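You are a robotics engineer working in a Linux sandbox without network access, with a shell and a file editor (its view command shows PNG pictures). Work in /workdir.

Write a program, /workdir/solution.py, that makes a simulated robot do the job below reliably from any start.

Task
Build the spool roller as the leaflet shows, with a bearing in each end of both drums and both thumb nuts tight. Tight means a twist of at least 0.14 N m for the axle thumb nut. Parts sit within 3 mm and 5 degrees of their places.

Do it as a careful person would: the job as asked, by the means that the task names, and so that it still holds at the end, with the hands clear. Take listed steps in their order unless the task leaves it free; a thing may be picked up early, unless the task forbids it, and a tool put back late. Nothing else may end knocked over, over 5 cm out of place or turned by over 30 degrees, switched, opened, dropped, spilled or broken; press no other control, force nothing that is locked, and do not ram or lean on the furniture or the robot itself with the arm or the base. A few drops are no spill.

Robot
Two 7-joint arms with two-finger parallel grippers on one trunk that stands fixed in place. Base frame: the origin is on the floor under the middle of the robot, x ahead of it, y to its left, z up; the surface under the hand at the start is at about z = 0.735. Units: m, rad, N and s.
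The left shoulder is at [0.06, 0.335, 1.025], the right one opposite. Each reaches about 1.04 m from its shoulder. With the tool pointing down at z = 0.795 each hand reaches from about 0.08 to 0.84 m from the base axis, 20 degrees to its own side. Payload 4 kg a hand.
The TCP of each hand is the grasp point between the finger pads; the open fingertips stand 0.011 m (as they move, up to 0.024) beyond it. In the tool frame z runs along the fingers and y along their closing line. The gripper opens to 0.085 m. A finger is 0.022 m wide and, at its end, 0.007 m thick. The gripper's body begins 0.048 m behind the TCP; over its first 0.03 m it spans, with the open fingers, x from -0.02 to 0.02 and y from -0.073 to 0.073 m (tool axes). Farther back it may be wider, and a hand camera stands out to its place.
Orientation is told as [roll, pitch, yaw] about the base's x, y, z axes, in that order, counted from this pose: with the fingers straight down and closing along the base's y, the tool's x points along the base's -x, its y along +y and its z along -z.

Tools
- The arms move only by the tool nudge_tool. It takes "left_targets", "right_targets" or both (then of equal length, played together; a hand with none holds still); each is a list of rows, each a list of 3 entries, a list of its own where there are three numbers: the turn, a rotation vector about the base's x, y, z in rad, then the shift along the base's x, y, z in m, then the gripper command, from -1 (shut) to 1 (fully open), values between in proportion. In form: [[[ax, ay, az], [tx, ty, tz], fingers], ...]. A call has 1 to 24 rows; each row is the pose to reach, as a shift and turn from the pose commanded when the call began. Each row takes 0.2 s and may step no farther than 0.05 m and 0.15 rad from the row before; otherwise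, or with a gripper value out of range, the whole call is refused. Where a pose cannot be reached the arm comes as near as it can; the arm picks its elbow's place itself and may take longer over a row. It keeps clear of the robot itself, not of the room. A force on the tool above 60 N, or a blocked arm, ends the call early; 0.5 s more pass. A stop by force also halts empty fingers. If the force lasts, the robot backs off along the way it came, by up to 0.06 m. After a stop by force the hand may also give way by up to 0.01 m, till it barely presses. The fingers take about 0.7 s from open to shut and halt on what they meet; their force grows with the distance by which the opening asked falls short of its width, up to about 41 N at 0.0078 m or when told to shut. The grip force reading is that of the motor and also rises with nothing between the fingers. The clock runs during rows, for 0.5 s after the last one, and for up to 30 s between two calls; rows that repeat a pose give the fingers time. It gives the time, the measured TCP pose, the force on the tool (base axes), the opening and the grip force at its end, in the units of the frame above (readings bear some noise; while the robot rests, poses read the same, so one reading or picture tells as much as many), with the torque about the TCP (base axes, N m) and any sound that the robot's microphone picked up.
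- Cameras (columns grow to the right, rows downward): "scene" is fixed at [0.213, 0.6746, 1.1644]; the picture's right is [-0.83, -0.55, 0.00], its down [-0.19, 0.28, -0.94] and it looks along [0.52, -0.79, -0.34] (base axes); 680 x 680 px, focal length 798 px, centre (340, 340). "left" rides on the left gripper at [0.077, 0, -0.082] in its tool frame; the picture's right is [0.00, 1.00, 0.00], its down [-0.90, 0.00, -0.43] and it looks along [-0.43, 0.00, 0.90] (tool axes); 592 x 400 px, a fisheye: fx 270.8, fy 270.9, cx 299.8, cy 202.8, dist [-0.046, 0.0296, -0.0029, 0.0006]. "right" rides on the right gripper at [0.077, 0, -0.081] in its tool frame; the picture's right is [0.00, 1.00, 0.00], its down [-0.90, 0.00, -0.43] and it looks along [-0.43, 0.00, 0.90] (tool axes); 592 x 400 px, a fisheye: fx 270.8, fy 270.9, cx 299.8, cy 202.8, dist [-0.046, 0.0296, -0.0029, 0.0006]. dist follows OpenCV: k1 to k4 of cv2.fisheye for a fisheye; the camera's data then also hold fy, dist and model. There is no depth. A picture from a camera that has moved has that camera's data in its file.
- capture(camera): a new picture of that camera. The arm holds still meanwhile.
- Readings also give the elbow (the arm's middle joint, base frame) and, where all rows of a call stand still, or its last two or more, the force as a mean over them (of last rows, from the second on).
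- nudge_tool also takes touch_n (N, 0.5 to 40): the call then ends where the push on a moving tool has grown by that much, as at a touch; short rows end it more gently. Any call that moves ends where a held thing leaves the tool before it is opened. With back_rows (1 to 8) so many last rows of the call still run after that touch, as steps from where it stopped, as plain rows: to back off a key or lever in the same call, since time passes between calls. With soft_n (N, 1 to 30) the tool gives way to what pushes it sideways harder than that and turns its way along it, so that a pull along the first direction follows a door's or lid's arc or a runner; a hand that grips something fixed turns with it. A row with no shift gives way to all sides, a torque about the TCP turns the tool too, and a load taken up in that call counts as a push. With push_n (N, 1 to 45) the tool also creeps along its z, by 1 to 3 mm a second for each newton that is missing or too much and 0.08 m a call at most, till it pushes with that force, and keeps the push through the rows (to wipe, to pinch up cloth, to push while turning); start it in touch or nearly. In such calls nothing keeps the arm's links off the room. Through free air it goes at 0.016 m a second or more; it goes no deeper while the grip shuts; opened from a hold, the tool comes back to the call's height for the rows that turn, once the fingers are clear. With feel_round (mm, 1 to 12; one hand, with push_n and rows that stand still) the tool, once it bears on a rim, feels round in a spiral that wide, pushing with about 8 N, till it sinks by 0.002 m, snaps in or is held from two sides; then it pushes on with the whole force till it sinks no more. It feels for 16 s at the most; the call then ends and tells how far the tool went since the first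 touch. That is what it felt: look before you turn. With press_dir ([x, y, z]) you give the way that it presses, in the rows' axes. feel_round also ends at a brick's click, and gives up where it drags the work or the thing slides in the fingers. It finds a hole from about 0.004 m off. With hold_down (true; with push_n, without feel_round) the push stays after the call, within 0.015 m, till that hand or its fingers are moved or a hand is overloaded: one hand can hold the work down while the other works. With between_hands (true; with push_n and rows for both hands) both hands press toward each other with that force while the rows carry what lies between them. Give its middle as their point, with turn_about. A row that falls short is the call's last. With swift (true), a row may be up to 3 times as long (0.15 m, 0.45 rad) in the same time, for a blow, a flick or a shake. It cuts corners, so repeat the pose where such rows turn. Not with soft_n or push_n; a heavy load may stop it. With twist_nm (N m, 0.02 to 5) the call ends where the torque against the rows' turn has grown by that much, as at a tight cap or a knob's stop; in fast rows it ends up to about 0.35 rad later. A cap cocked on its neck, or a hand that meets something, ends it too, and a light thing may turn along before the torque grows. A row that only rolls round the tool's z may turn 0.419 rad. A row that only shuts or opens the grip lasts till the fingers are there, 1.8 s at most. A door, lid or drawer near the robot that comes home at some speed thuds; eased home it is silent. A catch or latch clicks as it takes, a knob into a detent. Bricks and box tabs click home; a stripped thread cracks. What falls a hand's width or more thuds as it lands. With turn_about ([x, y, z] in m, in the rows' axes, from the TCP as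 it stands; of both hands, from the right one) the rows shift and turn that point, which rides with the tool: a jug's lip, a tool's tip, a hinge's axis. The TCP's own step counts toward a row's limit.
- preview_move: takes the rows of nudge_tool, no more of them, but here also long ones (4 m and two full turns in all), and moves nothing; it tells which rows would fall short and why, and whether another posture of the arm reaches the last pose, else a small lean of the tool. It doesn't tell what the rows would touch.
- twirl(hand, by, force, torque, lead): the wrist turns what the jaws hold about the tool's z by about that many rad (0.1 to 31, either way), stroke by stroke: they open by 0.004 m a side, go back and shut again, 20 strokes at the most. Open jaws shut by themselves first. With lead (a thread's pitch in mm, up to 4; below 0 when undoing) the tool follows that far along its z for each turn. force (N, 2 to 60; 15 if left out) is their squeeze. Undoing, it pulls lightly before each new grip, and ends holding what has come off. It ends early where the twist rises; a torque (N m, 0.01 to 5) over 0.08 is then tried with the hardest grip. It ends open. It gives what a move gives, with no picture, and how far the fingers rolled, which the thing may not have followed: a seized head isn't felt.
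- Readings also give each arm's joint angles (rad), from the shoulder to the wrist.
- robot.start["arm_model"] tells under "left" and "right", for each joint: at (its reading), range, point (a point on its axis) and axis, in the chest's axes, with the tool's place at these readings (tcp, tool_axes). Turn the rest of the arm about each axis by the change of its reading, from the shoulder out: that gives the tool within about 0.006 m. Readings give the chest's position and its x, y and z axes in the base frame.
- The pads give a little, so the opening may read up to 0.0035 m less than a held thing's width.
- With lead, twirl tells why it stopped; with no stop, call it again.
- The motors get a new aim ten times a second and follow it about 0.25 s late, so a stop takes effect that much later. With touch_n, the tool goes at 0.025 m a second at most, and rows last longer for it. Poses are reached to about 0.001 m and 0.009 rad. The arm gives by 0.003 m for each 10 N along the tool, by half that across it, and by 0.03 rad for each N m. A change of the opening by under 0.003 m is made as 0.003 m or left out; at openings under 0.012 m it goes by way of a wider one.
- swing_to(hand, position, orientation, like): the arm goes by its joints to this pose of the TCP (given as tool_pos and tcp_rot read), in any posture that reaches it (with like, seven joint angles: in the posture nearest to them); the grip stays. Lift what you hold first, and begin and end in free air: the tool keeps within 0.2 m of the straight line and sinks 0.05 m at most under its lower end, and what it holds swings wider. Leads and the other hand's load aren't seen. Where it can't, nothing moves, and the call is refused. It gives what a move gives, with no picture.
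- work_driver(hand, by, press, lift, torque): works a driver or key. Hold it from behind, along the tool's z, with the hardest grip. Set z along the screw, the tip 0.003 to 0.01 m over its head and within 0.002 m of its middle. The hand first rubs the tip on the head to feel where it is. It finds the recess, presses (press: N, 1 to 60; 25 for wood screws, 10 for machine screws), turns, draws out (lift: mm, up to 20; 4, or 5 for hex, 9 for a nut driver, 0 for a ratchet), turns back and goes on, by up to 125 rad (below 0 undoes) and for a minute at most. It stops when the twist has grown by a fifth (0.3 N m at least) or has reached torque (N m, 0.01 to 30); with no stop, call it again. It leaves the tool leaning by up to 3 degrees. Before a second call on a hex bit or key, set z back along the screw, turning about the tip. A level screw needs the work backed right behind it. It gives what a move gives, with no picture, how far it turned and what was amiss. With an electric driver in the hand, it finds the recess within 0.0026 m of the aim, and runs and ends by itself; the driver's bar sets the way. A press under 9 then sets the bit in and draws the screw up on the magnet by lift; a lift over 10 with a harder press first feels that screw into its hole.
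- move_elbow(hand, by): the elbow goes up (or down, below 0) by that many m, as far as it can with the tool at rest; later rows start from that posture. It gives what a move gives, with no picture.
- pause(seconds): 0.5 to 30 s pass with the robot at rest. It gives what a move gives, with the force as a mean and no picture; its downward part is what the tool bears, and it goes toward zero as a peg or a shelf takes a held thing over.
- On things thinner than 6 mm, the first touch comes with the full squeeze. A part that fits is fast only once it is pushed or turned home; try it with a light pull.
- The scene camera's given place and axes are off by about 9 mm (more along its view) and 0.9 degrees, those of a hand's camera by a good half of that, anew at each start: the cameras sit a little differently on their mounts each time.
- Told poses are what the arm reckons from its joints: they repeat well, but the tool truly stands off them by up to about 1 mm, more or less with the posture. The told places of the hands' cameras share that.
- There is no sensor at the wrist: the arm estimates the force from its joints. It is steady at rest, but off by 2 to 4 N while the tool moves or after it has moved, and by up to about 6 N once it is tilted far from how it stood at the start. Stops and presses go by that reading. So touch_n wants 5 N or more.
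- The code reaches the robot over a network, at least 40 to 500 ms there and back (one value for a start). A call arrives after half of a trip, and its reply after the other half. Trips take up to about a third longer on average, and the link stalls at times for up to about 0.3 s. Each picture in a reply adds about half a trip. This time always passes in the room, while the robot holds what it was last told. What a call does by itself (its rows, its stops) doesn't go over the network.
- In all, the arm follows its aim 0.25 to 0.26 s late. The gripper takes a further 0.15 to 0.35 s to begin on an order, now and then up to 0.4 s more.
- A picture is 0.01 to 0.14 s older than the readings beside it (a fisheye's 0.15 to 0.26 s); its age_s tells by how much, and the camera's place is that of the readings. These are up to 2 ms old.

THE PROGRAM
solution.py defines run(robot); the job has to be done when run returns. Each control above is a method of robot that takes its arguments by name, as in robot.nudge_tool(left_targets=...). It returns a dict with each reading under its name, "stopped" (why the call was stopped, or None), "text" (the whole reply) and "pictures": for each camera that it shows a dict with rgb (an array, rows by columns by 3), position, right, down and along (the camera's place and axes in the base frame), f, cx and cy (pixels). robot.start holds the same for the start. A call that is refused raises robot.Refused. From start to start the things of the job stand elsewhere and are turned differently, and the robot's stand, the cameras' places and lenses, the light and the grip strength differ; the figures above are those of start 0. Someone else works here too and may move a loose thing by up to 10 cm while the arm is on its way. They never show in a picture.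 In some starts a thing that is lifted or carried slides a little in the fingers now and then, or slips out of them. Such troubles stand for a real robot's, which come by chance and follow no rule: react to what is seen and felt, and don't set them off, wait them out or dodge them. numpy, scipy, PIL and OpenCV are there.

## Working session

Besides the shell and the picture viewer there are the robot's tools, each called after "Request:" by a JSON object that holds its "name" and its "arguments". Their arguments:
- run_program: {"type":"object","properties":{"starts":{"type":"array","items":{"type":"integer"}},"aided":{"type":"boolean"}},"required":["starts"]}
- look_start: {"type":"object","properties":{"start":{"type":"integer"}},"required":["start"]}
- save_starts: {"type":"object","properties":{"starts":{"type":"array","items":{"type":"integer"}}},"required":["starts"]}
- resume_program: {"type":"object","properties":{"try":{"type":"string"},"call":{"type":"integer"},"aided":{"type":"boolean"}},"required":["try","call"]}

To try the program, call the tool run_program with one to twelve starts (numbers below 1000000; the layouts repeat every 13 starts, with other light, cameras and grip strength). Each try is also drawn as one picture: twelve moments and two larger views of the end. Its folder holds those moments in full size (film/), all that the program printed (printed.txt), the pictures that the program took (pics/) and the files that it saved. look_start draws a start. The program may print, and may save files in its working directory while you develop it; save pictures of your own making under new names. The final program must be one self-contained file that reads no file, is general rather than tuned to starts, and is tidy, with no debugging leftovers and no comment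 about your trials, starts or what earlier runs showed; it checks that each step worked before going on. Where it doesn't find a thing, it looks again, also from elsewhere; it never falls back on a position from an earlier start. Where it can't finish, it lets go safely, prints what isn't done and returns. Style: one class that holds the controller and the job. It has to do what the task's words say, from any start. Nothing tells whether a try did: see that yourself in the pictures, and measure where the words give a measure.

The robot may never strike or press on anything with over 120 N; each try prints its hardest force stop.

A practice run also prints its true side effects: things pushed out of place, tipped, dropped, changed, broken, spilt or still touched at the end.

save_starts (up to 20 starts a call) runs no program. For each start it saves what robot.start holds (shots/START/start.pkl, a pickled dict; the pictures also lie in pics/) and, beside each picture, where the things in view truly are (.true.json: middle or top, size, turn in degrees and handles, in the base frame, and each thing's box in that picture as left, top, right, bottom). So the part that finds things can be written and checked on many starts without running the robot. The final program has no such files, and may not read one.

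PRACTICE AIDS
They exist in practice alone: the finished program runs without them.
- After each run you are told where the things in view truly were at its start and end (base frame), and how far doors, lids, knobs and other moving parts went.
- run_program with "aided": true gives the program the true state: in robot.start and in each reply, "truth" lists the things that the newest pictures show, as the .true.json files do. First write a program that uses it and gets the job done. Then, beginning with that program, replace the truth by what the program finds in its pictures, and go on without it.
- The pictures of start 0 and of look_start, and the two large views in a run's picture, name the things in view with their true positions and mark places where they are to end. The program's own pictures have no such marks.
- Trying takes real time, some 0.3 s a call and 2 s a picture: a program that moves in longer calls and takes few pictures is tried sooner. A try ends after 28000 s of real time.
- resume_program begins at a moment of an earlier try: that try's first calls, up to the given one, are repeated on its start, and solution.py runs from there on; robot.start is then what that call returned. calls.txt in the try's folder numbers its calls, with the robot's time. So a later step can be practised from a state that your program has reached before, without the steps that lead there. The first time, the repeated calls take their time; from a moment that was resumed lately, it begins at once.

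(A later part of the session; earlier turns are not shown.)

```bash
cd /workdir && cat src/c_finding.py
```

```text
# ---------------------------------------------------------------- finding things

def top_grid(cell, reach):
    """Points at the board's height, in rows along x, as far as the arms work."""
    axes = np.arange(0.65 - reach, 0.65 + reach, cell), np.arange(-1.5 * reach, 1.5 * reach, cell), BOARD
    return np.stack(np.meshgrid(*axes, indexing="ij"), -1)[:, :, 0]


def unhidden(view, points, solids):
    eye = view.pose[:3, 3]
    depths = ray_depths(eye, unit(points - eye), solids).min(1, initial=np.inf)
    return in_picture(view, project(view, points)) & (depths > np.linalg.norm(points - eye, axis=1))


def find_board(views):
    """The board's pose, with its y toward the leaflet, from where the table's wood shows round it."""
    cell = 10 * MM
    grid = top_grid(cell, 0.5)
    seen, wood = np.zeros((2,) + grid.shape[:2], np.float32)
    for view in views:
        shown = unhidden(view, grid.reshape(-1, 3), view.hands).reshape(seen.shape)
        rgb = sample(view, project(view, grid))
        seen += shown
        wood += shown & (standout(rgb, GREY) < -0.25) & (standout(rgb, ORANGE) < 0.55)
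    bare = np.where(wood > 0, -2, np.minimum(seen, 1)).astype(np.float32)
    wood /= np.maximum(seen, 1)
    offsets = np.stack(np.meshgrid(*[np.arange(-42, 43) * cell] * 2, indexing="ij"), -1)
    trials = []
    for angle in np.radians(np.arange(0, 180, 2)):
        axes = turn(angle * UP)
        beyond = (np.abs(offsets @ axes[:2, :2]) - [0.3, 0.15]).max(-1)
        inside, band = (beyond < 0).astype(np.float32), (np.abs(beyond - 0.02) < 0.02).astype(np.float32)
        score = sum(cv2.filter2D(field, -1, mask / mask.sum(), borderType=cv2.BORDER_CONSTANT)
                    for field, mask in ((bare, inside), (wood, band)))
        trials.append((score.max(), frame(grid.reshape(-1, 3)[score.argmax()], axes)))
    score, pose = max(trials, key=lambda trial: trial[0])
    local = apply(np.linalg.inv(pose), grid)
    strips = [(np.abs(local[..., 0]) < 0.17) & (np.abs(local[..., 1] - side * 0.24) < 0.06) for side in (1, -1)]
    near, far = (wood[strip & (seen > 0)].sum() / ((seen[strip] > 0).sum() + 20) for strip in strips)
    board = new_thing("board", pose if near < far else pose @ frame(rotation=turn(np.pi * UP)))
    board.match = score
    return board


def floor_under(board, points):
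    return np.where((np.abs(apply(np.linalg.inv(board.pose), points)[..., :2]) < [0.3, 0.15]).all(-1), BOARD, TABLE)


def support_under(board, point, solids):
    return max(float(floor_under(board, point)), point[2] - ray_depths(point, -UP[None], solids).min(initial=1))


def colour_strength(rgb, colour):
    """How strongly a top view shows the colour: from 1 on it counts."""
    red, green, blue = np.moveaxis(rgb / (rgb.mean(2, keepdims=True) + 10), 2, 0)
    if colour == BLACK:
        disc = cv2.getStructuringElement(cv2.MORPH_ELLIPSE, (25, 25))
        return cv2.GaussianBlur(cv2.morphologyEx(np.log(rgb.max(2) + 10), cv2.MORPH_BLACKHAT, disc), (0, 0), 3.5) / 0.28
    return np.clip({ORANGE: (red - green) / 0.5, BLUE: (2 * blue - red - green) / 0.9,
                    RED: np.minimum(red - green, 3 * (red + 2 * blue - 3 * green)) / 0.2}[colour], 0, 2)


def patches(views, colour, board, blockers):
    """The middle and lengthwise heading of each patch of the colour that the views agree on."""
    level, least, most = {ORANGE: (10, 100, 2500), BLUE: (30, 80, 2500), RED: (10, 8, 200), BLACK: (8, 1, 9)}[colour]
    grid = top_grid(2 * MM, 0.4)
    grid[..., 2] = cv2.blur(floor_under(board, grid), (9, 9)) + level * MM
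    blockers = np.vstack([blockers, placed(LEAFLET, board.pose)])
    total, seen = np.zeros((2,) + grid.shape[:2])
    for view in views:
        coarse = grid[1::3, 1::3]
        shown = np.linalg.norm(coarse - view.pose[:3, 3], axis=2) < 0.42
        shown[shown] = unhidden(view, coarse[shown], np.vstack([view.hands, blockers]))
        shown = cv2.erode(cv2.resize(shown.astype(np.float32), grid.shape[1::-1]), np.ones((3, 3)))
        weight = shown / np.linalg.norm(grid - view.pose[:3, 3], axis=2) ** 2
        total += weight * colour_strength(cv2.GaussianBlur(sample(view, project(view, grid)), (0, 0), 0.6), colour)
        seen += weight
    strength = total / (seen + 1)
    if colour == BLACK:
        strength *= strength >= cv2.dilate(strength, np.ones((9, 9)))
    count, labels = cv2.connectedComponents(cv2.morphologyEx(np.uint8(strength > 0.8), cv2.MORPH_CLOSE, np.ones((5, 5))))
    for label in range(1, count):
        points, weights = grid[labels == label], np.maximum(strength[labels == label], 0) ** 3
        if least <= len(points) <= most:
            middle = weights @ points / weights.sum()
            yield middle, heading(np.linalg.eigh((points - middle).T @ (points - middle))[1][:, -1])


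def lumps(views, colour, centre, solids):
    """The middle and long axis of the largest lumps of the colour in the space above the centre, besides the solids."""
    across = np.arange(-0.12, 0.12, 3 * MM)
    grid = centre + np.stack(np.meshgrid(across, across, np.arange(-9, 112, 3) * MM), -1).transpose(2, 0, 1, 3)
    coloured = np.array([[colour_strength(sample(view, project(view, level)), colour) > 0.7 for level in grid]
                         for view in views])
    kept = coloured.sum(0) > 1
    points, votes = grid[kept], 0
    for view, shows in zip(views, coloured[:, kept]):
        eye = view.pose[:3, 3]
        explained = np.isfinite(ray_depths(eye, unit(points - eye), solids[solids[:, 7] == colour])).any(1)
        votes += unhidden(view, points, np.vstack([solids, view.hands])) * np.where(shows, ~explained, -len(views))
    kept[kept] = (votes > 1) & (distances(points, solids).min(1, initial=1) > 2 * MM)
    labels = ndimage.label(ndimage.binary_dilation(kept, iterations=3))[0][kept]
    for label in np.argsort(-np.bincount(labels))[:min(3, labels.max(initial=0))]:
        points = grid[kept][labels == label]
        middle = points.mean(0)
        yield middle, np.linalg.eigh((points - middle).T @ (points - middle))[1][:, -1]


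def resting_ways(part, length):
    """How a part may lie: its rotation, the height of its middle above the floor, and its leeway."""
    flat = (part.height + part.stand) / 2
    if part.colour == ORANGE:
        return [(leaning(length + flip, 0), flat, LEVEL) for flip in (0, 180)]
    if part.kind == "drum":
        return [(np.eye(3), flat, LEVEL), (leaning(length, 90), part.radius, LEVEL)]
    level = [(leaning(0, tilt), flat, LEVEL) for tilt in ((0, 180) if part.kind == "nut" else (0,))]
    return level + [(leaning(azimuth, tilt), part.radius, FREE) for azimuth in range(0, 360, 30) for tilt in (50, 92)]


def resting_guesses(part, point, length, view, board, obstacles):
    """Poses, with their leeways, in which the part would rest and show at the point in the view."""
    sight, guesses = unit(point - view.pose[:3, 3])[None], []
    floors = {round(support_under(board, point + 5 * MM * UP + offset, obstacles), 3)
              for offset in [0, *circle(15 * MM + part.height / 2, 8)[0]]}
    for (rotation, height, leeway), floor in product(resting_ways(part, length), floors):
        offsets = np.outer((-20, 20), rotation[:, 0]) if part.colour == ORANGE else circle(7, 5 * (leeway is LEVEL))[0]
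        guesses += [(frame(on_level(view, sight, floor + height)[0] + offset * MM, rotation), leeway)
                    for offset in [0, *offsets]]
    return guesses


def odd_guesses(part, middle, axis):
    """Poses, with their leeways, in which the part would fill a lump."""
    ways = [(rotation, leeway) for rotation, _, leeway in resting_ways(part, heading(axis))]
    along = leaning(heading(axis), np.degrees(np.arccos(axis[2])))
    if part.colour == ORANGE:
        ways += [(along @ leaning(roll, -90) @ leaning(flip, 0), FREE)
                 for roll, flip in product(range(-90, 91, 30), (0, 180))]
    if part.kind == "drum":
        ways.append((along, FREE))
    shifts = (-20, 0, 20) if part.colour in (ORANGE, BLUE) else (0,)
    return [(frame(middle + shift * MM * axis, rotation), leeway) for (rotation, leeway), shift in product(ways, shifts)]


def evidence(thing):
    return thing.matched.sum() - 0.5 * thing.expected.sum()


def all_solids(things):
    return np.vstack([NO_SOLIDS] + [placed(thing.solids, thing.pose) for thing in things if thing.pose is not None])


def is_level(pose):
    return abs(pose[2, 2]) > np.cos(np.radians(14))


def best_views(point, views, obstacles):
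    def remoteness(view):
        shown = unhidden(view, point + MM * circle(14, 8)[0], np.vstack([view.hands, obstacles])).mean()
        return np.linalg.norm(point - view.pose[:3, 3]) + 1 - shown

    return sorted(views, key=remoteness)[:4]


def identify(part, guesses, views, obstacles, at_first=1):
    """The part, lying in the way that explains the views best; the guesses are sifted in the first of them."""
    pixel = np.linalg.norm(guesses[0][0][:3, 3] - views[0].pose[:3, 3]) / views[0].picture["f"]
    reach = max(4, round((12 if part.colour == ORANGE else 6) * MM / pixel))
    trials = [copy_of(part, pose=pose, leeway=leeway) for pose, leeway in guesses]
    for trial in trials:
        fit([trial], views[:at_first], obstacles, (reach, reach // 2, 3, 2))
    trials = sorted(trials, key=evidence)
    trials = [trial for leeway in (LEVEL, FREE) for trial in [t for t in trials if t.leeway is leeway][-4:]]
    for trial in trials:
        fit([trial], views[::-1], obstacles, (6, 3, 2, 2))
    return max(trials, key=lambda trial: evidence(trial) - 0.2 * trial.expected.sum() * (trial.leeway is FREE and is_level(trial.pose)))


def rest_gap(thing, board, obstacles):
    """How far the thing lies under the nearest height at which it can rest."""
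    rest = support_under(board, thing.pose[:3, 3], obstacles) - thing.pose[2, 3]
    rest += thing.height / 2 if is_level(thing.pose) else thing.radius
    return min(rest, rest + thing.stand, key=abs)


def settle(thing, board, obstacles, tolerance=20 * MM):
    """Puts a level thing at the nearest height at which it can rest; far from any, it leans, with one side lower."""
    if thing.leeway is LEVEL:
        gap = rest_gap(thing, board, obstacles)
        thing.pose, thing.leeway = shifted(thing.pose, (gap if abs(gap) < tolerance else -2 * MM) * UP), RESTING


def convincing(thing, obstacles):
    """The views show enough of the thing, its axles too if it has any, and it isn't inside another."""
    axles = thing.expected[:, STEEL].sum()
    return (thing.match > 0.5 and evidence(thing) > 5 and (axles < 15 or thing.matched[:, STEEL].sum() > 0.3 * axles)
            and distances(thing.pose[None, :3, 3], obstacles).min(initial=1) > 2 * MM)


def find_things(part, views, board, known):
    """Things like the part that the views show, besides those known; the clearest first."""
    found = []
    for point, length in patches(views, part.colour, board, all_solids(known)):
        obstacles = all_solids(known + found)
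        if distances(point[None], obstacles).min(initial=1) > 6 * MM:
            best = best_views(point, views, obstacles)
            thing = identify(part, resting_guesses(part, point, length, best[0], board, obstacles), best, obstacles)
            if convincing(thing, obstacles):
                found.append(thing)
    return sorted(found, key=evidence, reverse=True)


def camera_correction(views, board):
    """How the camera truly sits on its mount, from views of the same parts from several sides."""
    for seed in views:
        things = []
        for kind in ("axle cheek", "loose cheek", "drum", "bearing"):
            things += [thing for thing in find_things(new_thing(kind), [seed], board, things) if thing.leeway is LEVEL]
        if not any(thing.colour == ORANGE for thing in things):
            continue
        ordered = sorted(views, key=lambda view: np.linalg.norm(twist_between(seed.pose, view.pose)[3:]))
        correction = np.eye(4)
        for count in range(2, len(views) + 3):
            if count > len(views):
                for thing in things:
                    settle(thing, board, NO_SOLIDS)
            corrected = [copy_of(view, pose=view.pose @ correction) for view in ordered[:count]]
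            correction = correction @ fit(things, corrected, NO_SOLIDS, (14, 8, 4, 2) if count <= len(views) else (3, 2),
                                          MOUNTING)
        if max(thing.match for thing in things if thing.colour == ORANGE) > 0.7:
            return correction
    return None
```

```bash
cd /workdir && cat src/d_planning.py && sed -n 1,330p src/e_builder.py
```

```text
# ---------------------------------------------------------------- reach, room and grips

SHOULDER = {hand: np.array([0.06, 0.335 * SIDE[hand], 1.025]) for hand in HANDS}
UPPER_ARM, FOREARM, WRIST = 0.421, 0.314, 0.3095
CARRY_HEIGHT = BOARD + 114 * MM
AZIMUTHS = range(0, 360, 15)
PARKED = {hand: frame((0.6, 0.41 * SIDE[hand], 0.89), pointing(-10 * SIDE[hand], 15)) for hand in HANDS}
AT_EASE = {hand: frame((0.58, 0.18 * SIDE[hand], 0.92), pointing(-20 * SIDE[hand], 0)) for hand in HANDS}
ALOFT = {hand: np.array([0.47, 0.3 * SIDE[hand], 1.15]) for hand in HANDS}
FROM_TOP = frame(rotation=pointing(180, -40)) @ frame((0, 0, -30 * MM))
EASY_JOINTS = [0.0, 0.3, 0.0, 1.4, 0.0, 1.4, 0.0]
PITCH, STROKE_STEP, TIGHT = 1.25 * MM, 10, 0.155

# The line along which the pads touch a part (its middle and half its length), the part's width there,
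# and how far beyond the TCP that line is best held, all in mm.
HOLDS = {"bearing": ((0, 0, 0), 3, 22, 19), "loose cheek": ((0, -1.85, 0), 3.2, 22.3, 19),
         "nut": ((0, 0, 2.25), 4.5, 24.4, 19), "drum": ((0, 0, 35.5), 1.5, 36, 10), "lying drum": ((0, 0, 0), 9, 30, 18.5)}

# For parts that lie awkwardly: a rough hold takes a small part as a lump, whichever way it lies.
ROUGH_HOLDS = [((x, 0, 0), 2, 26, 17) for x in (0, 6, -6)]
SPARE_HOLDS = {"bearing": ROUGH_HOLDS, "nut": ROUGH_HOLDS, "drum": [],
               "loose cheek": [((x, -1.85, 0), 3.2, 22.3, 19) for x in (12, -12)]
               + [((x, -4, 0), 3.2, 38, 19) for x in (AXLE_X, -AXLE_X)]}

# Tilts of the hand and what each costs: the best ones let its camera see both the part and the axle.
FITTING_TILTS = {"bearing": {37: 0, 25: 0.5, 15: 0.8, 0: 1}, "drum": {20: 0, 10: 0.5, 30: 0.7, 0: 1},
                 "loose cheek": {45: 0, 30: 0.5, 15: 1, 0: 1.3}}
TURNING_TILTS = {tilt: (tilt / 60) ** 2 for tilt in range(-40, 61, 10)}


def azimuth_of(hand, pose):
    """Where the hand's camera side faces, counted so that the wrist can turn from any value to any other."""
    middle = -25 * SIDE[hand]
    return middle + wrapped(heading(pose[:3, 1]) + 90 - middle)


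def arm_joints(hand, pose):
    """The elbow, when it is as high as it can be, and the wrist."""
    wrist = pose[:3, 3] - WRIST * pose[:3, 2]
    span, way = np.linalg.norm(wrist - SHOULDER[hand]), unit(wrist - SHOULDER[hand])
    along = (span ** 2 + UPPER_ARM ** 2 - FOREARM ** 2) / (2 * span)
    return SHOULDER[hand] + along * way + max(UPPER_ARM ** 2 - along ** 2, 0) ** 0.5 * unit(UP - way * way[2]), wrist


def strain(hand, pose):
    """How awkward the pose is for the arm; infinite if it is out of reach."""
    elbow, wrist = arm_joints(hand, pose)
    span = np.linalg.norm(wrist - SHOULDER[hand])
    facing = heading(wrist - SHOULDER[hand])
    swing, bend = azimuth_of(hand, pose) - facing, unit(wrist - elbow) @ pose[:3, 2]
    if not 0.35 < span < 0.727 or SIDE[hand] * facing < -55 or abs(swing) > 156 or bend < -0.35:
        return np.inf
    stretch, crossing = max(span - 0.66, 0.45 - span, 0), max(0.05 - SIDE[hand] * wrist[1], 0)
    return (swing / 90) ** 2 + (stretch / 0.05) ** 2 + (crossing / 0.1) ** 2


@lru_cache(maxsize=None)
def hand_balls(opening):
    """The hand as balls in the tool frame, with the corners of its fingertips."""
    corners = product((-11 * MM, 11 * MM), np.outer((-1, 1), (opening / 2, opening / 2 + 7.5 * MM)).ravel())
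    return np.vstack([as_balls(hand_solids(opening))] + [(x, y, fingertip(opening), 0) for x, y in corners])


def gaps(hand, pose, balls, solids):
    """How near the balls that ride with the tool, and the arm, come to each solid."""
    elbow, wrist = arm_joints(hand, pose)
    arm = np.c_[np.vstack([np.linspace(SHOULDER[hand], elbow, 7), np.linspace(elbow, wrist, 6)]), np.full(13, 0.055)]
    balls = np.vstack([np.c_[apply(pose, balls[:, :3]), balls[:, 3]], arm])
    return (distances(balls[:, :3], solids) - balls[:, 3:]).min(0)


def raised(pose, balls, way=UP):
    """The pose drawn back until everything that rides with the tool is above the tallest part."""
    lowest = (apply(pose, balls[:, :3])[:, 2] - balls[:, 3]).min()
    return shifted(pose, way * max(CARRY_HEIGHT - lowest, 0) / way[2])


def drawn_in(hand, pose):
    """The pose, a little higher and so near the shoulder that the hand can turn without stretching the arm."""
    away = (arm_joints(hand, pose)[1] - SHOULDER[hand]) * (1, 1, 0)
    return shifted(pose, 0.03 * UP - unit(away) * max(np.linalg.norm(away) - 0.58, 0))


def sweep(hand, start, end):
    """Small steps from start to end that turn the way round which the wrist can."""
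    swing = np.radians(azimuth_of(hand, end) - azimuth_of(hand, start)) * np.r_[0, 0, 0, UP]
    twist = twist_between(start, nudged(end, -swing))
    count = 1 + int(max(np.linalg.norm(twist[:3]) / 0.04, np.linalg.norm(np.abs(twist[3:]) + np.abs(swing[3:])) / 0.135))
    return [nudged(nudged(start, twist * share), swing * share) for share in np.linspace(0, 1, count + 1)[1:]]


def route(hand, start, end, balls, solids):
    """The lowest way from start to end that is in reach and keeps clear, or None."""
    least = min(12 * MM, *(gaps(hand, pose, balls, solids).min() - 2 * MM for pose in (start, end)))
    level = min(raised(pose, balls)[2, 3] for pose in (start, end))
    for height in level + np.array([0, 0.015, 0.035, 0.07, 0.12, 0.18, 0.25]):
        corners = [raised(shifted(pose, max(height - pose[2, 3], 0) * UP), balls) for pose in (start, end)]
        legs = [sweep(hand, a, b) for a, b in zip([start] + corners, corners + [end]) if not np.allclose(a, b)]
        poses = sum(legs, [])
        if all(np.linalg.norm(arm_joints(hand, pose)[1] - SHOULDER[hand]) < 0.731
               and gaps(hand, pose, balls, solids).min() > least for pose in poses):
            return poses
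    return None


def cheapest(hand, poses, balls, solids, dislike=None, load=(), straight=False):
    """The cost of the best of the poses, and that pose.  The first two solids are the table and the board.

    The hand comes from above, or straight along its fingers, and has to reach that far with its load.
    """
    best, costs = (np.inf, None), [strain(hand, pose) + (dislike(pose) if dislike else 0) for pose in poses]
    for index in np.argsort(costs):
        pose, cost = poses[index], costs[index]
        if cost >= best[0]:
            break
        above = raised(pose, np.vstack([balls, *load]), -pose[:3, 2] if straight else UP)
        if np.isfinite(strain(hand, above)):
            way = twist_between(pose, above)
            room = np.min([gaps(hand, nudged(pose, way * share), balls, solids) for share in (0, 0.15, 0.5, 1)], 0)
            cost += 2 * (np.clip(1 - room[2:] / (12 * MM), 0, 1) ** 2).sum()
            if room.min() > 0.5 * MM and cost < best[0]:
                best = cost, pose
    return best


def hold_of(part):
    return HOLDS["lying drum" if part.kind == "drum" and not is_level(part.pose) else part.kind]


def design_grip(hold, rotation, rests):
    """The cost and the pose, in the part's frame, of the fullest grip with these tool axes.

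    The fingertips stay off the floor at each rest: a pose of the part and the floor's height there.
    """
    middle, half, width, depth = (np.multiply(value, MM) for value in hold)
    tip = fingertip(width)
    spots = np.array(list(product(np.arange(-8, 8.1, 0.5), [0], np.arange(6, 27, 0.5)))) * MM
    line = spots[:, None] + np.linspace(-half, half, 21)[:, None] * rotation[2]
    bare = 1 - ((np.abs(line[..., 0]) < 10.5 * MM) & (line[..., 2] < tip - 0.3 * MM)).mean(1)
    cost = (3 * bare) ** 2 + ((spots - depth * UP) ** 2).sum(1) / (12 * MM) ** 2
    for pose, floor in rests:
        corners = np.array(list(product((-11 * MM, 11 * MM), np.multiply((-1, 1), width / 2 + 16 * MM), [tip]))) - spots[:, None]
        cost[apply(pose, middle)[2] + (corners @ (pose[2, :3] @ rotation)).min(1) < floor + 1.2 * MM] = np.inf
    cost[bare > 0.65] = np.inf
    return cost.min(), frame(middle - rotation @ spots[cost.argmin()], rotation)


def spun(position, lean=0, azimuths=AZIMUTHS):
    return [frame(position, leaning(azimuth, lean)) for azimuth in azimuths]


def same_poses(part):
    """The poses that a part's roundness makes equal to its own, each with its y about level."""
    if part.colour == ORANGE:
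        return [part.pose]
    axis = part.pose[:3, 2] * (-1 if part.kind != "nut" and part.pose[2, 2] < 0 else 1)
    if is_level(part.pose):
        return spun(part.pose[:3, 3], 0 if axis[2] > 0 else 180)
    rotation = leaning(heading(axis), np.degrees(np.arccos(axis[2])))
    return [frame(part.pose[:3, 3], rotation @ turn(np.radians(roll) * UP)) for roll in (0, 7, -7, 14, -14)]


def fingertips_at(point, opening, azimuths=AZIMUTHS):
    """Poses of the tool with the lowest edge of its fingertips at the point."""
    return [frame(point, pointing(azimuth, tilt)) @ frame((11 * MM * (tilt > 0), 0, -fingertip(opening)))
            for azimuth, tilt in product(azimuths, (0, 15, 30, 40))]


def pushes(part):
    """Ways to push a part along: where the fingertips meet it, their shift, and where the part should end."""
    balls, long = as_balls(placed(part.solids, part.pose)), part.colour == ORANGE
    levers = (0, AXLE_X, -AXLE_X) if long else (0,)
    for lever, angle, length in product(levers, range(0, 360, 90 if long else 45), (25 * MM, 50 * MM)):
        arm, way = lever * MM * part.pose[:3, 0], leaning(heading(part.pose[:3, 0]) + angle, 0)[:, 0]
        offsets = balls[:, :3] - part.pose[:3, 3] - arm
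        lane = np.abs(np.cross(offsets, way)[:, 2]) < 12 * MM + balls[:, 3]
        start = part.pose[:3, 3] + arm - way * (balls[:, 3] - offsets @ way)[lane].max()
        swing = np.cross(unit(arm), unit(2 * arm + length * way))[2] * UP
        yield start, (length + 10 * MM) * way, nudged(part.pose, np.r_[arm + length * way - turn(swing) @ arm, swing])


# ---------------------------------------------------------------- the controller and the job

class RollerBuilder:
    """A failed attempt at anything raises RuntimeError; the step is then made safe and tried again."""

    def __init__(self, robot):
        self.robot, self.reading, self.cameras = robot, robot.start, robot.start["pictures"]
        self.aim = {hand: self.tool(hand) for hand in HANDS}
        self.opening = {hand: 0.085 for hand in HANDS}
        self.mount = {hand: np.linalg.inv(self.tool(hand)) @ camera_pose(self.cameras[hand]) for hand in HANDS}
        self.held = {hand: None for hand in HANDS}
        self.steadying, self.failed = None, []
        self.board, self.stands, self.bad_spots = new_thing("board"), NO_SOLIDS, NO_SOLIDS
        self.base, self.workplace = new_thing("axle cheek"), np.eye(4)
        self.seats = [SimpleNamespace(name=name if len(places) == 1 else f"{name} {number}", kind=kind,
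                                      place=np.array([x, 0, z]) * MM, part=None, tight=False, done=False)
                      for name, kind, places, z in STEPS for number, x in enumerate(places, 1)]
        self.parts = [new_thing(kind) for kind in MODELS for seat in self.seats if seat.kind == kind]

    # ------------------------------------------------------------ the arms

    def tool(self, hand):
        rotation = Rotation.from_euler("xyz", self.reading[hand + "_tcp_rot"]).as_matrix()
        return frame(self.reading[hand + "_tool_pos"], rotation @ np.diag([-1.0, 1.0, -1.0]))

    def width(self, hand):
        return self.reading[hand + "_grip_width"]

    def note(self, reading):
        """Takes a reading in, and with it where the held parts are, if they are still held."""
        self.reading = reading
        for hand, part in self.held.items():
            if part is not None:
                part.pose = self.tool(hand) @ np.linalg.inv(part.grip)
                if self.width(hand) < 5 * MM:
                    self.lose(hand)

    def lose(self, hand):
        """A part that slips out above its seat may have landed on it; any other has to be looked for."""
        part, self.held[hand] = self.held[hand], None
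        seat = next(seat for seat in self.seats if not seat.done)
        if self.base.pose is not None and np.hypot(*(part.pose[:3, 3] - apply(self.base.pose, seat.place))[:2]) < 30 * MM:
            seat.part = part
        else:
            self.forget(part)
        raise RuntimeError(f"the {part.kind} slipped out of the {hand} hand")

    def follow(self, hand, poses, turning=0.14, **stops):
        """Moves through the poses; False if the robot stopped on the way."""
        rows = []
        for start, end in zip([self.aim[hand]] + poses, poses):
            twist = twist_between(start, end)
            count = 1 + int(max(np.linalg.norm(twist[:3]) / 0.042, np.linalg.norm(twist[3:]) / turning))
            rows += [nudged(start, twist * (k + 1) / count) for k in range(count)]
        fingers = float(np.clip(self.opening[hand] / 0.0425 - 1, -1, 1))
        for first in range(0, len(rows), 24):
            twists = [twist_between(self.aim[hand], row) for row in rows[first:first + 24]]
            targets = [[twist[3:].tolist(), twist[:3].tolist(), fingers] for twist in twists]
            self.reading = self.robot.nudge_tool(**{hand + "_targets": targets}, **stops)
            aim = nudged(self.aim[hand], twists[-1])
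            stopped = self.reading["stopped"] or not near(aim, self.tool(hand), 15 * MM, 0.08)
            self.aim.update({side: self.tool(side) for side in HANDS} if stopped else {hand: aim})
            self.note(self.reading)
            if stopped:
                return False
        return True

    def feel(self, hand, pose, force):
        """Moves gently toward the pose; False if it meets something, which it takes two touches to tell."""
        for _ in range(5):
            before = self.tool(hand)
            if self.follow(hand, [pose], touch_n=force) or near(pose, self.tool(hand), 2.5 * MM):
                return True
            if near(before, self.tool(hand), 3 * MM):
                break
        return False

    def set_fingers(self, hand, opening):
        self.opening[hand] = opening
        self.follow(hand, [self.aim[hand]])

    def grasp(self, hand, width, what, slack=7.5 * MM):
        self.set_fingers(hand, 0)
        if not width - slack < self.width(hand) < width + 2.5 * MM:
            raise RuntimeError(f"the {hand} hand didn't get hold of the {what}")

    def release(self, hand):
        self.held[hand] = None
        self.set_fingers(hand, max(self.width(hand), 0.02) + 12 * MM)

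    def load_balls(self, part, grip):
        return as_balls(placed(part.solids, np.linalg.inv(grip)))

    def body(self, hand):
        """The hand and what it holds, as balls in the tool frame."""
        part, balls = self.held[hand], hand_balls(round(self.opening[hand] or self.width(hand), 3))
        return balls if part is None else np.vstack([balls, self.load_balls(part, part.grip)])

    def hand_in_place(self, hand):
        return placed(hand_solids(self.width(hand)), self.tool(hand))

    def things(self, *excluded):
        return [thing for thing in [self.base] + self.parts
                if thing.pose is not None and not any(thing is other for other in excluded)]

    def obstacles(self, *excluded):
        """The table, the board and all that stands on them."""
        return np.vstack([TABLE_TOP, placed(np.vstack([self.board.solids, LEAFLET]), self.board.pose), self.stands,
                          all_solids(self.things(*excluded, *self.held.values()))])

    def way(self, hand, pose):
        """The direct way if that is clear and in reach, and else one through poses in which the arm is at ease."""
        solids, balls = np.vstack([self.obstacles(), self.hand_in_place(OTHER[hand])]), self.body(hand)
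        nearer = [drawn_in(hand, raised(end, balls)) for end in (self.aim[hand], pose)]
        for stops in ([], [AT_EASE[hand]], [PARKED[hand]], nearer, [nearer[0], AT_EASE[hand], nearer[1]]):
            legs = [route(hand, a, b, balls, solids) for a, b in zip([self.aim[hand]] + stops, stops + [pose])]
            if None not in legs:
                return sum(legs, [])
        raise RuntimeError(f"the {hand} hand finds no clear way")

    def unwind(self, hand):
        """High above everything, takes the arm back into an easy posture."""
        axes = self.aim[hand][:3, :3]
        self.follow(hand, self.way(hand, frame(ALOFT[hand] + WRIST * (UP + axes[:, 2]), axes)))
        if self.reading["stopped"] or self.aim[hand][2, 3] < ALOFT[hand][2] - 0.05:
            raise RuntimeError(f"the {hand} hand can't get up to unwind its wrist")
        self.reading = self.robot.swing_to(hand=hand, position=ALOFT[hand].tolist(), orientation=[0.0, 0.0, np.pi],
                                           like=EASY_JOINTS)
        self.aim[hand] = self.tool(hand)
        self.note(self.reading)

    def go(self, hand, pose):
        """A wrist that has turned over on the way runs into its limits; it is then unwound."""
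        arrived = self.follow(hand, self.way(hand, pose))
        roll, bend, spin = self.reading[hand + "_joint angles"][4:]
        if not self.reading["stopped"] and (not arrived or abs(roll) > 2.3 or bend < 0 and abs(spin) > 2.6):
            self.unwind(hand)
            arrived = self.follow(hand, self.way(hand, pose))
        if not arrived:
            raise RuntimeError(f"the {hand} hand was stopped on its way")

    def travel(self, hand, pose):
        """Brings the hand to a pose in free air, with the other hand out of the way and the elbow up."""
        if self.steadying != OTHER[hand]:
            self.park(OTHER[hand])
        self.go(hand, pose)
        droop = arm_joints(hand, pose)[0][2] - self.reading[hand + "_elbow"][2]
        if droop > 0.06:
            self.note(self.robot.move_elbow(hand=hand, by=float(droop)))
        self.aim[hand] = self.tool(hand)

    def park(self, hand):
        pose = raised(PARKED[hand], self.body(hand))
        if not near(pose, self.aim[hand], 10 * MM):
            self.go(hand, pose)

    def rise(self, hand, way=UP):
        pose = raised(self.aim[hand], self.body(hand), way)
        if pose[2, 3] > self.aim[hand][2, 3] + 2 * MM and not self.feel(hand, pose, 15):
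            raise RuntimeError(f"the {hand} hand is held back")

    def approach(self, hand, pose, what):
        if not self.feel(hand, pose, 8):
            raise RuntimeError(f"the {hand} hand met something on its way to the {what}")

    # ------------------------------------------------------------ looking

    def view_of(self, picture, pose):
        return SimpleNamespace(picture=picture, pose=pose, hands=np.vstack([self.hand_in_place(h) for h in HANDS]))

    def look(self, hand):
        self.note(self.robot.pause(seconds=0.5))
        return self.view_of(self.robot.capture(camera=hand)["pictures"][hand], self.tool(hand) @ self.mount[hand])

    def watch(self, point, unlike=()):
        """A slanting look at the point, from another side than the views that it is to be unlike."""
        def dislike(pose):
            view = SimpleNamespace(picture=self.cameras[side], pose=pose @ self.mount[side])
            sight = unit(point - view.pose[:3, 3])
            alike = max((sight @ unit(point - other.pose[:3, 3]) for other in unlike), default=0)
            blockers = np.vstack([placed(hand_solids(self.width(side)), pose), others])
            hidden = 1 - unhidden(view, point + MM * circle(14, 8)[0], blockers).mean()
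            effort = twist_between(self.aim[side], pose)
            return (10 * hidden + 40 * max(alike - 0.85, 0) + 20 * max(-sight[2] - 0.8, 0)
                    + 2 * np.linalg.norm(effort[:3]) + 0.5 * np.linalg.norm(effort[3:]))

        solids, choices = self.obstacles(), []
        others = solids[2:][distances(point[None], solids[2:])[0] > 12 * MM]
        for side in HANDS:
            if side != self.steadying:
                if self.held[side] is None:
                    self.opening[side] = max(self.opening[side], 0.04)
                poses = [raised(frame(point - turn(np.radians(azimuth) * UP)[:, 0] * ahead, pointing(azimuth, tilt)),
                                self.body(side))
                         for azimuth, (tilt, ahead) in product(AZIMUTHS, ((37, 0.18), (37, 0.12), (10, 0.02)))]
                poses = [shifted(pose, 12 * MM * UP) for pose in poses if np.isfinite(strain(side, pose))]
                choices.append((*cheapest(side, poses, self.body(side), solids, dislike), side))
        cost, pose, side = min(choices, key=lambda choice: choice[0])
        if pose is None:
            raise RuntimeError("no hand can look at that place")
        self.travel(side, pose)
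        return self.look(side)

    def refit(self, thing, view, reaches, **changes):
        trial = copy_of(thing, **changes)
        fit([trial], [view], all_solids(self.things(thing)), reaches)
        return trial

    def measure(self, thing, view):
        """Brings the thing's pose up to date; if the view doesn't show it about there, it counts as lost."""
        trial = self.refit(thing, view, (10, 5, 3, 2))
        if trial.match < 0.45 and trial.expected.sum() > 10:
            self.forget(thing)
            raise RuntimeError(f"the {thing.kind} is no longer where it was")
        thing.pose = trial.pose

    def measure_held(self, hand, view):
        """Finds how the part sits in the fingers: shifted a little across them, or slid down."""
        part, axes = self.held[hand], leaning(azimuth_of(hand, self.aim[hand]), 0)
        turns = (0.3, 1 if part.kind in ("bearing", "nut") else 5, 0.3)
        across, down = (self.refit(part, view, (12, 6, 3, 2), leeway=leeway_of(shift, turns, axes))
                        for shift in ((3, 0.4, 0.05), (0.05, 0.4, 4)))
        best = down if down.pose[2, 3] < part.pose[2, 3] - 1.8 * MM and down.match > 0.95 * across.match else across
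        if best.match < 0.35:
            raise RuntimeError(f"the {part.kind} has turned in the fingers")
        part.pose, part.grip = best.pose, np.linalg.inv(best.pose) @ self.tool(hand)

    def forget(self, thing):
        thing.last_seen, thing.pose = thing.pose[:3, 3], None

    def adopt(self, thing, found):
        settle(found, self.board, all_solids(self.things(thing)), (2.2 if thing.kind == "loose cheek" else 20) * MM)
        thing.pose, thing.leeway = found.pose, found.leeway
        lift = thing.pose[2, 3] - BOARD - thing.height / 2
        if thing.stand and abs(lift - thing.stand) < 1 * MM:
            self.stands = np.vstack([self.stands, placed(STANDS[thing.kind], thing.pose)])

    def examine(self, thing, pose, views=()):
        """Finds out how the thing lies near that pose, once two views show it; False if it isn't there."""
        point, views, others = pose[:3, 3], list(views), all_solids(self.things(thing))
        length = heading(pose[:3, 0] if thing.colour == ORANGE else pose[:3, 2])
        for count in (2, 3, 4):
            while len(views) < count:
                views.append(self.watch(point, unlike=views))
            best = best_views(point, views, others)
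            guesses = resting_guesses(thing, point, length, best[0], self.board, others) + [(pose, FREE)]
            found = identify(thing, guesses, best, others)
            if not convincing(found, others):
                return False
            if (found.matched.sum(1) > 8).sum() > 1:
                break
        self.adopt(thing, found)
        return True

    def find_again(self, thing, pose):
        if not self.examine(thing, pose):
            self.forget(thing)
            raise RuntimeError(f"the {thing.kind} isn't where it was left")

    def search_at(self, thing, spot, count):
        """Looks for a thing at a spot; from several sides, it is also found where it leans or lies on others."""
        views, others = [], all_solids(self.things())
        for _ in range(count):
            views.append(self.watch(spot, unlike=views))
            for found in find_things(thing, views[-1:], self.board, self.things())[:3]:
                if self.examine(thing, found.pose, views[-1:]):
                    return
        for middle, axis in lumps(views, thing.colour, spot, others) if count > 1 else ():
            found = identify(thing, odd_guesses(thing, middle, axis), best_views(middle, views, others), others, count)
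            if convincing(found, others):
                return self.adopt(thing, found)

    def search(self, thing):
        """Looks for a thing where it was last seen, then all over the table, then round the roller."""
        last_seen = np.r_[getattr(thing, "last_seen", self.board.pose[:3, 3])[:2], BOARD]
        spots = apply(self.board.pose, list(product((-0.4, -0.2, 0, 0.2, 0.4), (0.06, -0.1, -0.28), [0])))
        stops = [(last_seen, 3)] + [(spot, 1) for spot in sorted(spots, key=lambda s: np.linalg.norm(s - last_seen))]
        for spot, count in stops + [(roller.pose[:3, 3], 4) for roller in self.things(*self.parts)]:
            if thing.pose is None and min(np.linalg.norm((spot - SHOULDER[hand])[:2]) for hand in HANDS) < 0.9:
                self.search_at(thing, spot, count)

    def take_stock(self, seat, afresh):
        """Makes sure of where the roller and a part for the seat are; afresh, of where everything is."""
        for thing in self.things(seat.part, *self.held.values()) if afresh else ():
            if not self.examine(thing, thing.pose):
                self.forget(thing)
        for thing in [self.base] + self.parts:
            if thing.pose is None and (afresh or thing.kind in (seat.kind, self.base.kind)):
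                self.search(thing)
        for kind in (self.base.kind, seat.kind):
            if not any(thing.kind == kind for thing in self.things()):
                raise RuntimeError(f"no {kind} is to be seen")
        if not near(self.workplace, self.base.pose, 20 * MM, 0.3):
            self.workplace = self.base.pose

    def calibrate(self, hand):
        """Turns the hand round above the parts, which tells how its camera sits; gives the views."""
        for shift in (0.0, -0.06, 0.06):
            spot = self.board.pose[:3, 3] + (0, 0.09 * SIDE[hand] + shift, 0.14)
            away = (spot - SHOULDER[hand]) * (1, 1, 0)
            spot -= unit(away) * max(np.linalg.norm(away) - 0.66, 0)
            stops = [frame(spot, pointing(SIDE[hand] * azimuth, 0)) for azimuth in (-165, -125, -55, 15)]
            stops += [frame(spot + (0.02, SIDE[hand] * y, 0.01), pointing(-20 * SIDE[hand], 37)) for y in (-0.03, 0.11)]
            views = []
            for pose in stops:
                self.travel(hand, pose)
                views.append(self.look(hand))
            correction = camera_correction(views, self.board)
            if correction is not None:
                self.mount[hand] = self.mount[hand] @ correction
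                return [copy_of(view, pose=view.pose @ correction) for view in views]
        raise RuntimeError(f"the {hand} camera doesn't make out the parts")

    def survey(self):
        views = [self.view_of(picture, camera_pose(picture)) for picture in self.cameras.values()]
        self.board = find_board(views)
        views = self.calibrate("left") + self.calibrate("right")
        fit([self.board], views, NO_SOLIDS, (25, 12, 6, 3, 2))
        for kind in ("axle cheek", "loose cheek", "drum", "bearing", "nut"):
            wanted = [thing for thing in [self.base] + self.parts if thing.kind == kind]
            for thing, found in zip(wanted, find_things(wanted[0], views, self.board, self.things())):
                self.adopt(thing, found)

    # ------------------------------------------------------------ moving parts

    def plan_placing(self, hand, part, grip, goals, hold):
        """The cost and the tool's pose for letting the part go at, or as near above as it can, one of the goals."""
        def dislike(pose):
```

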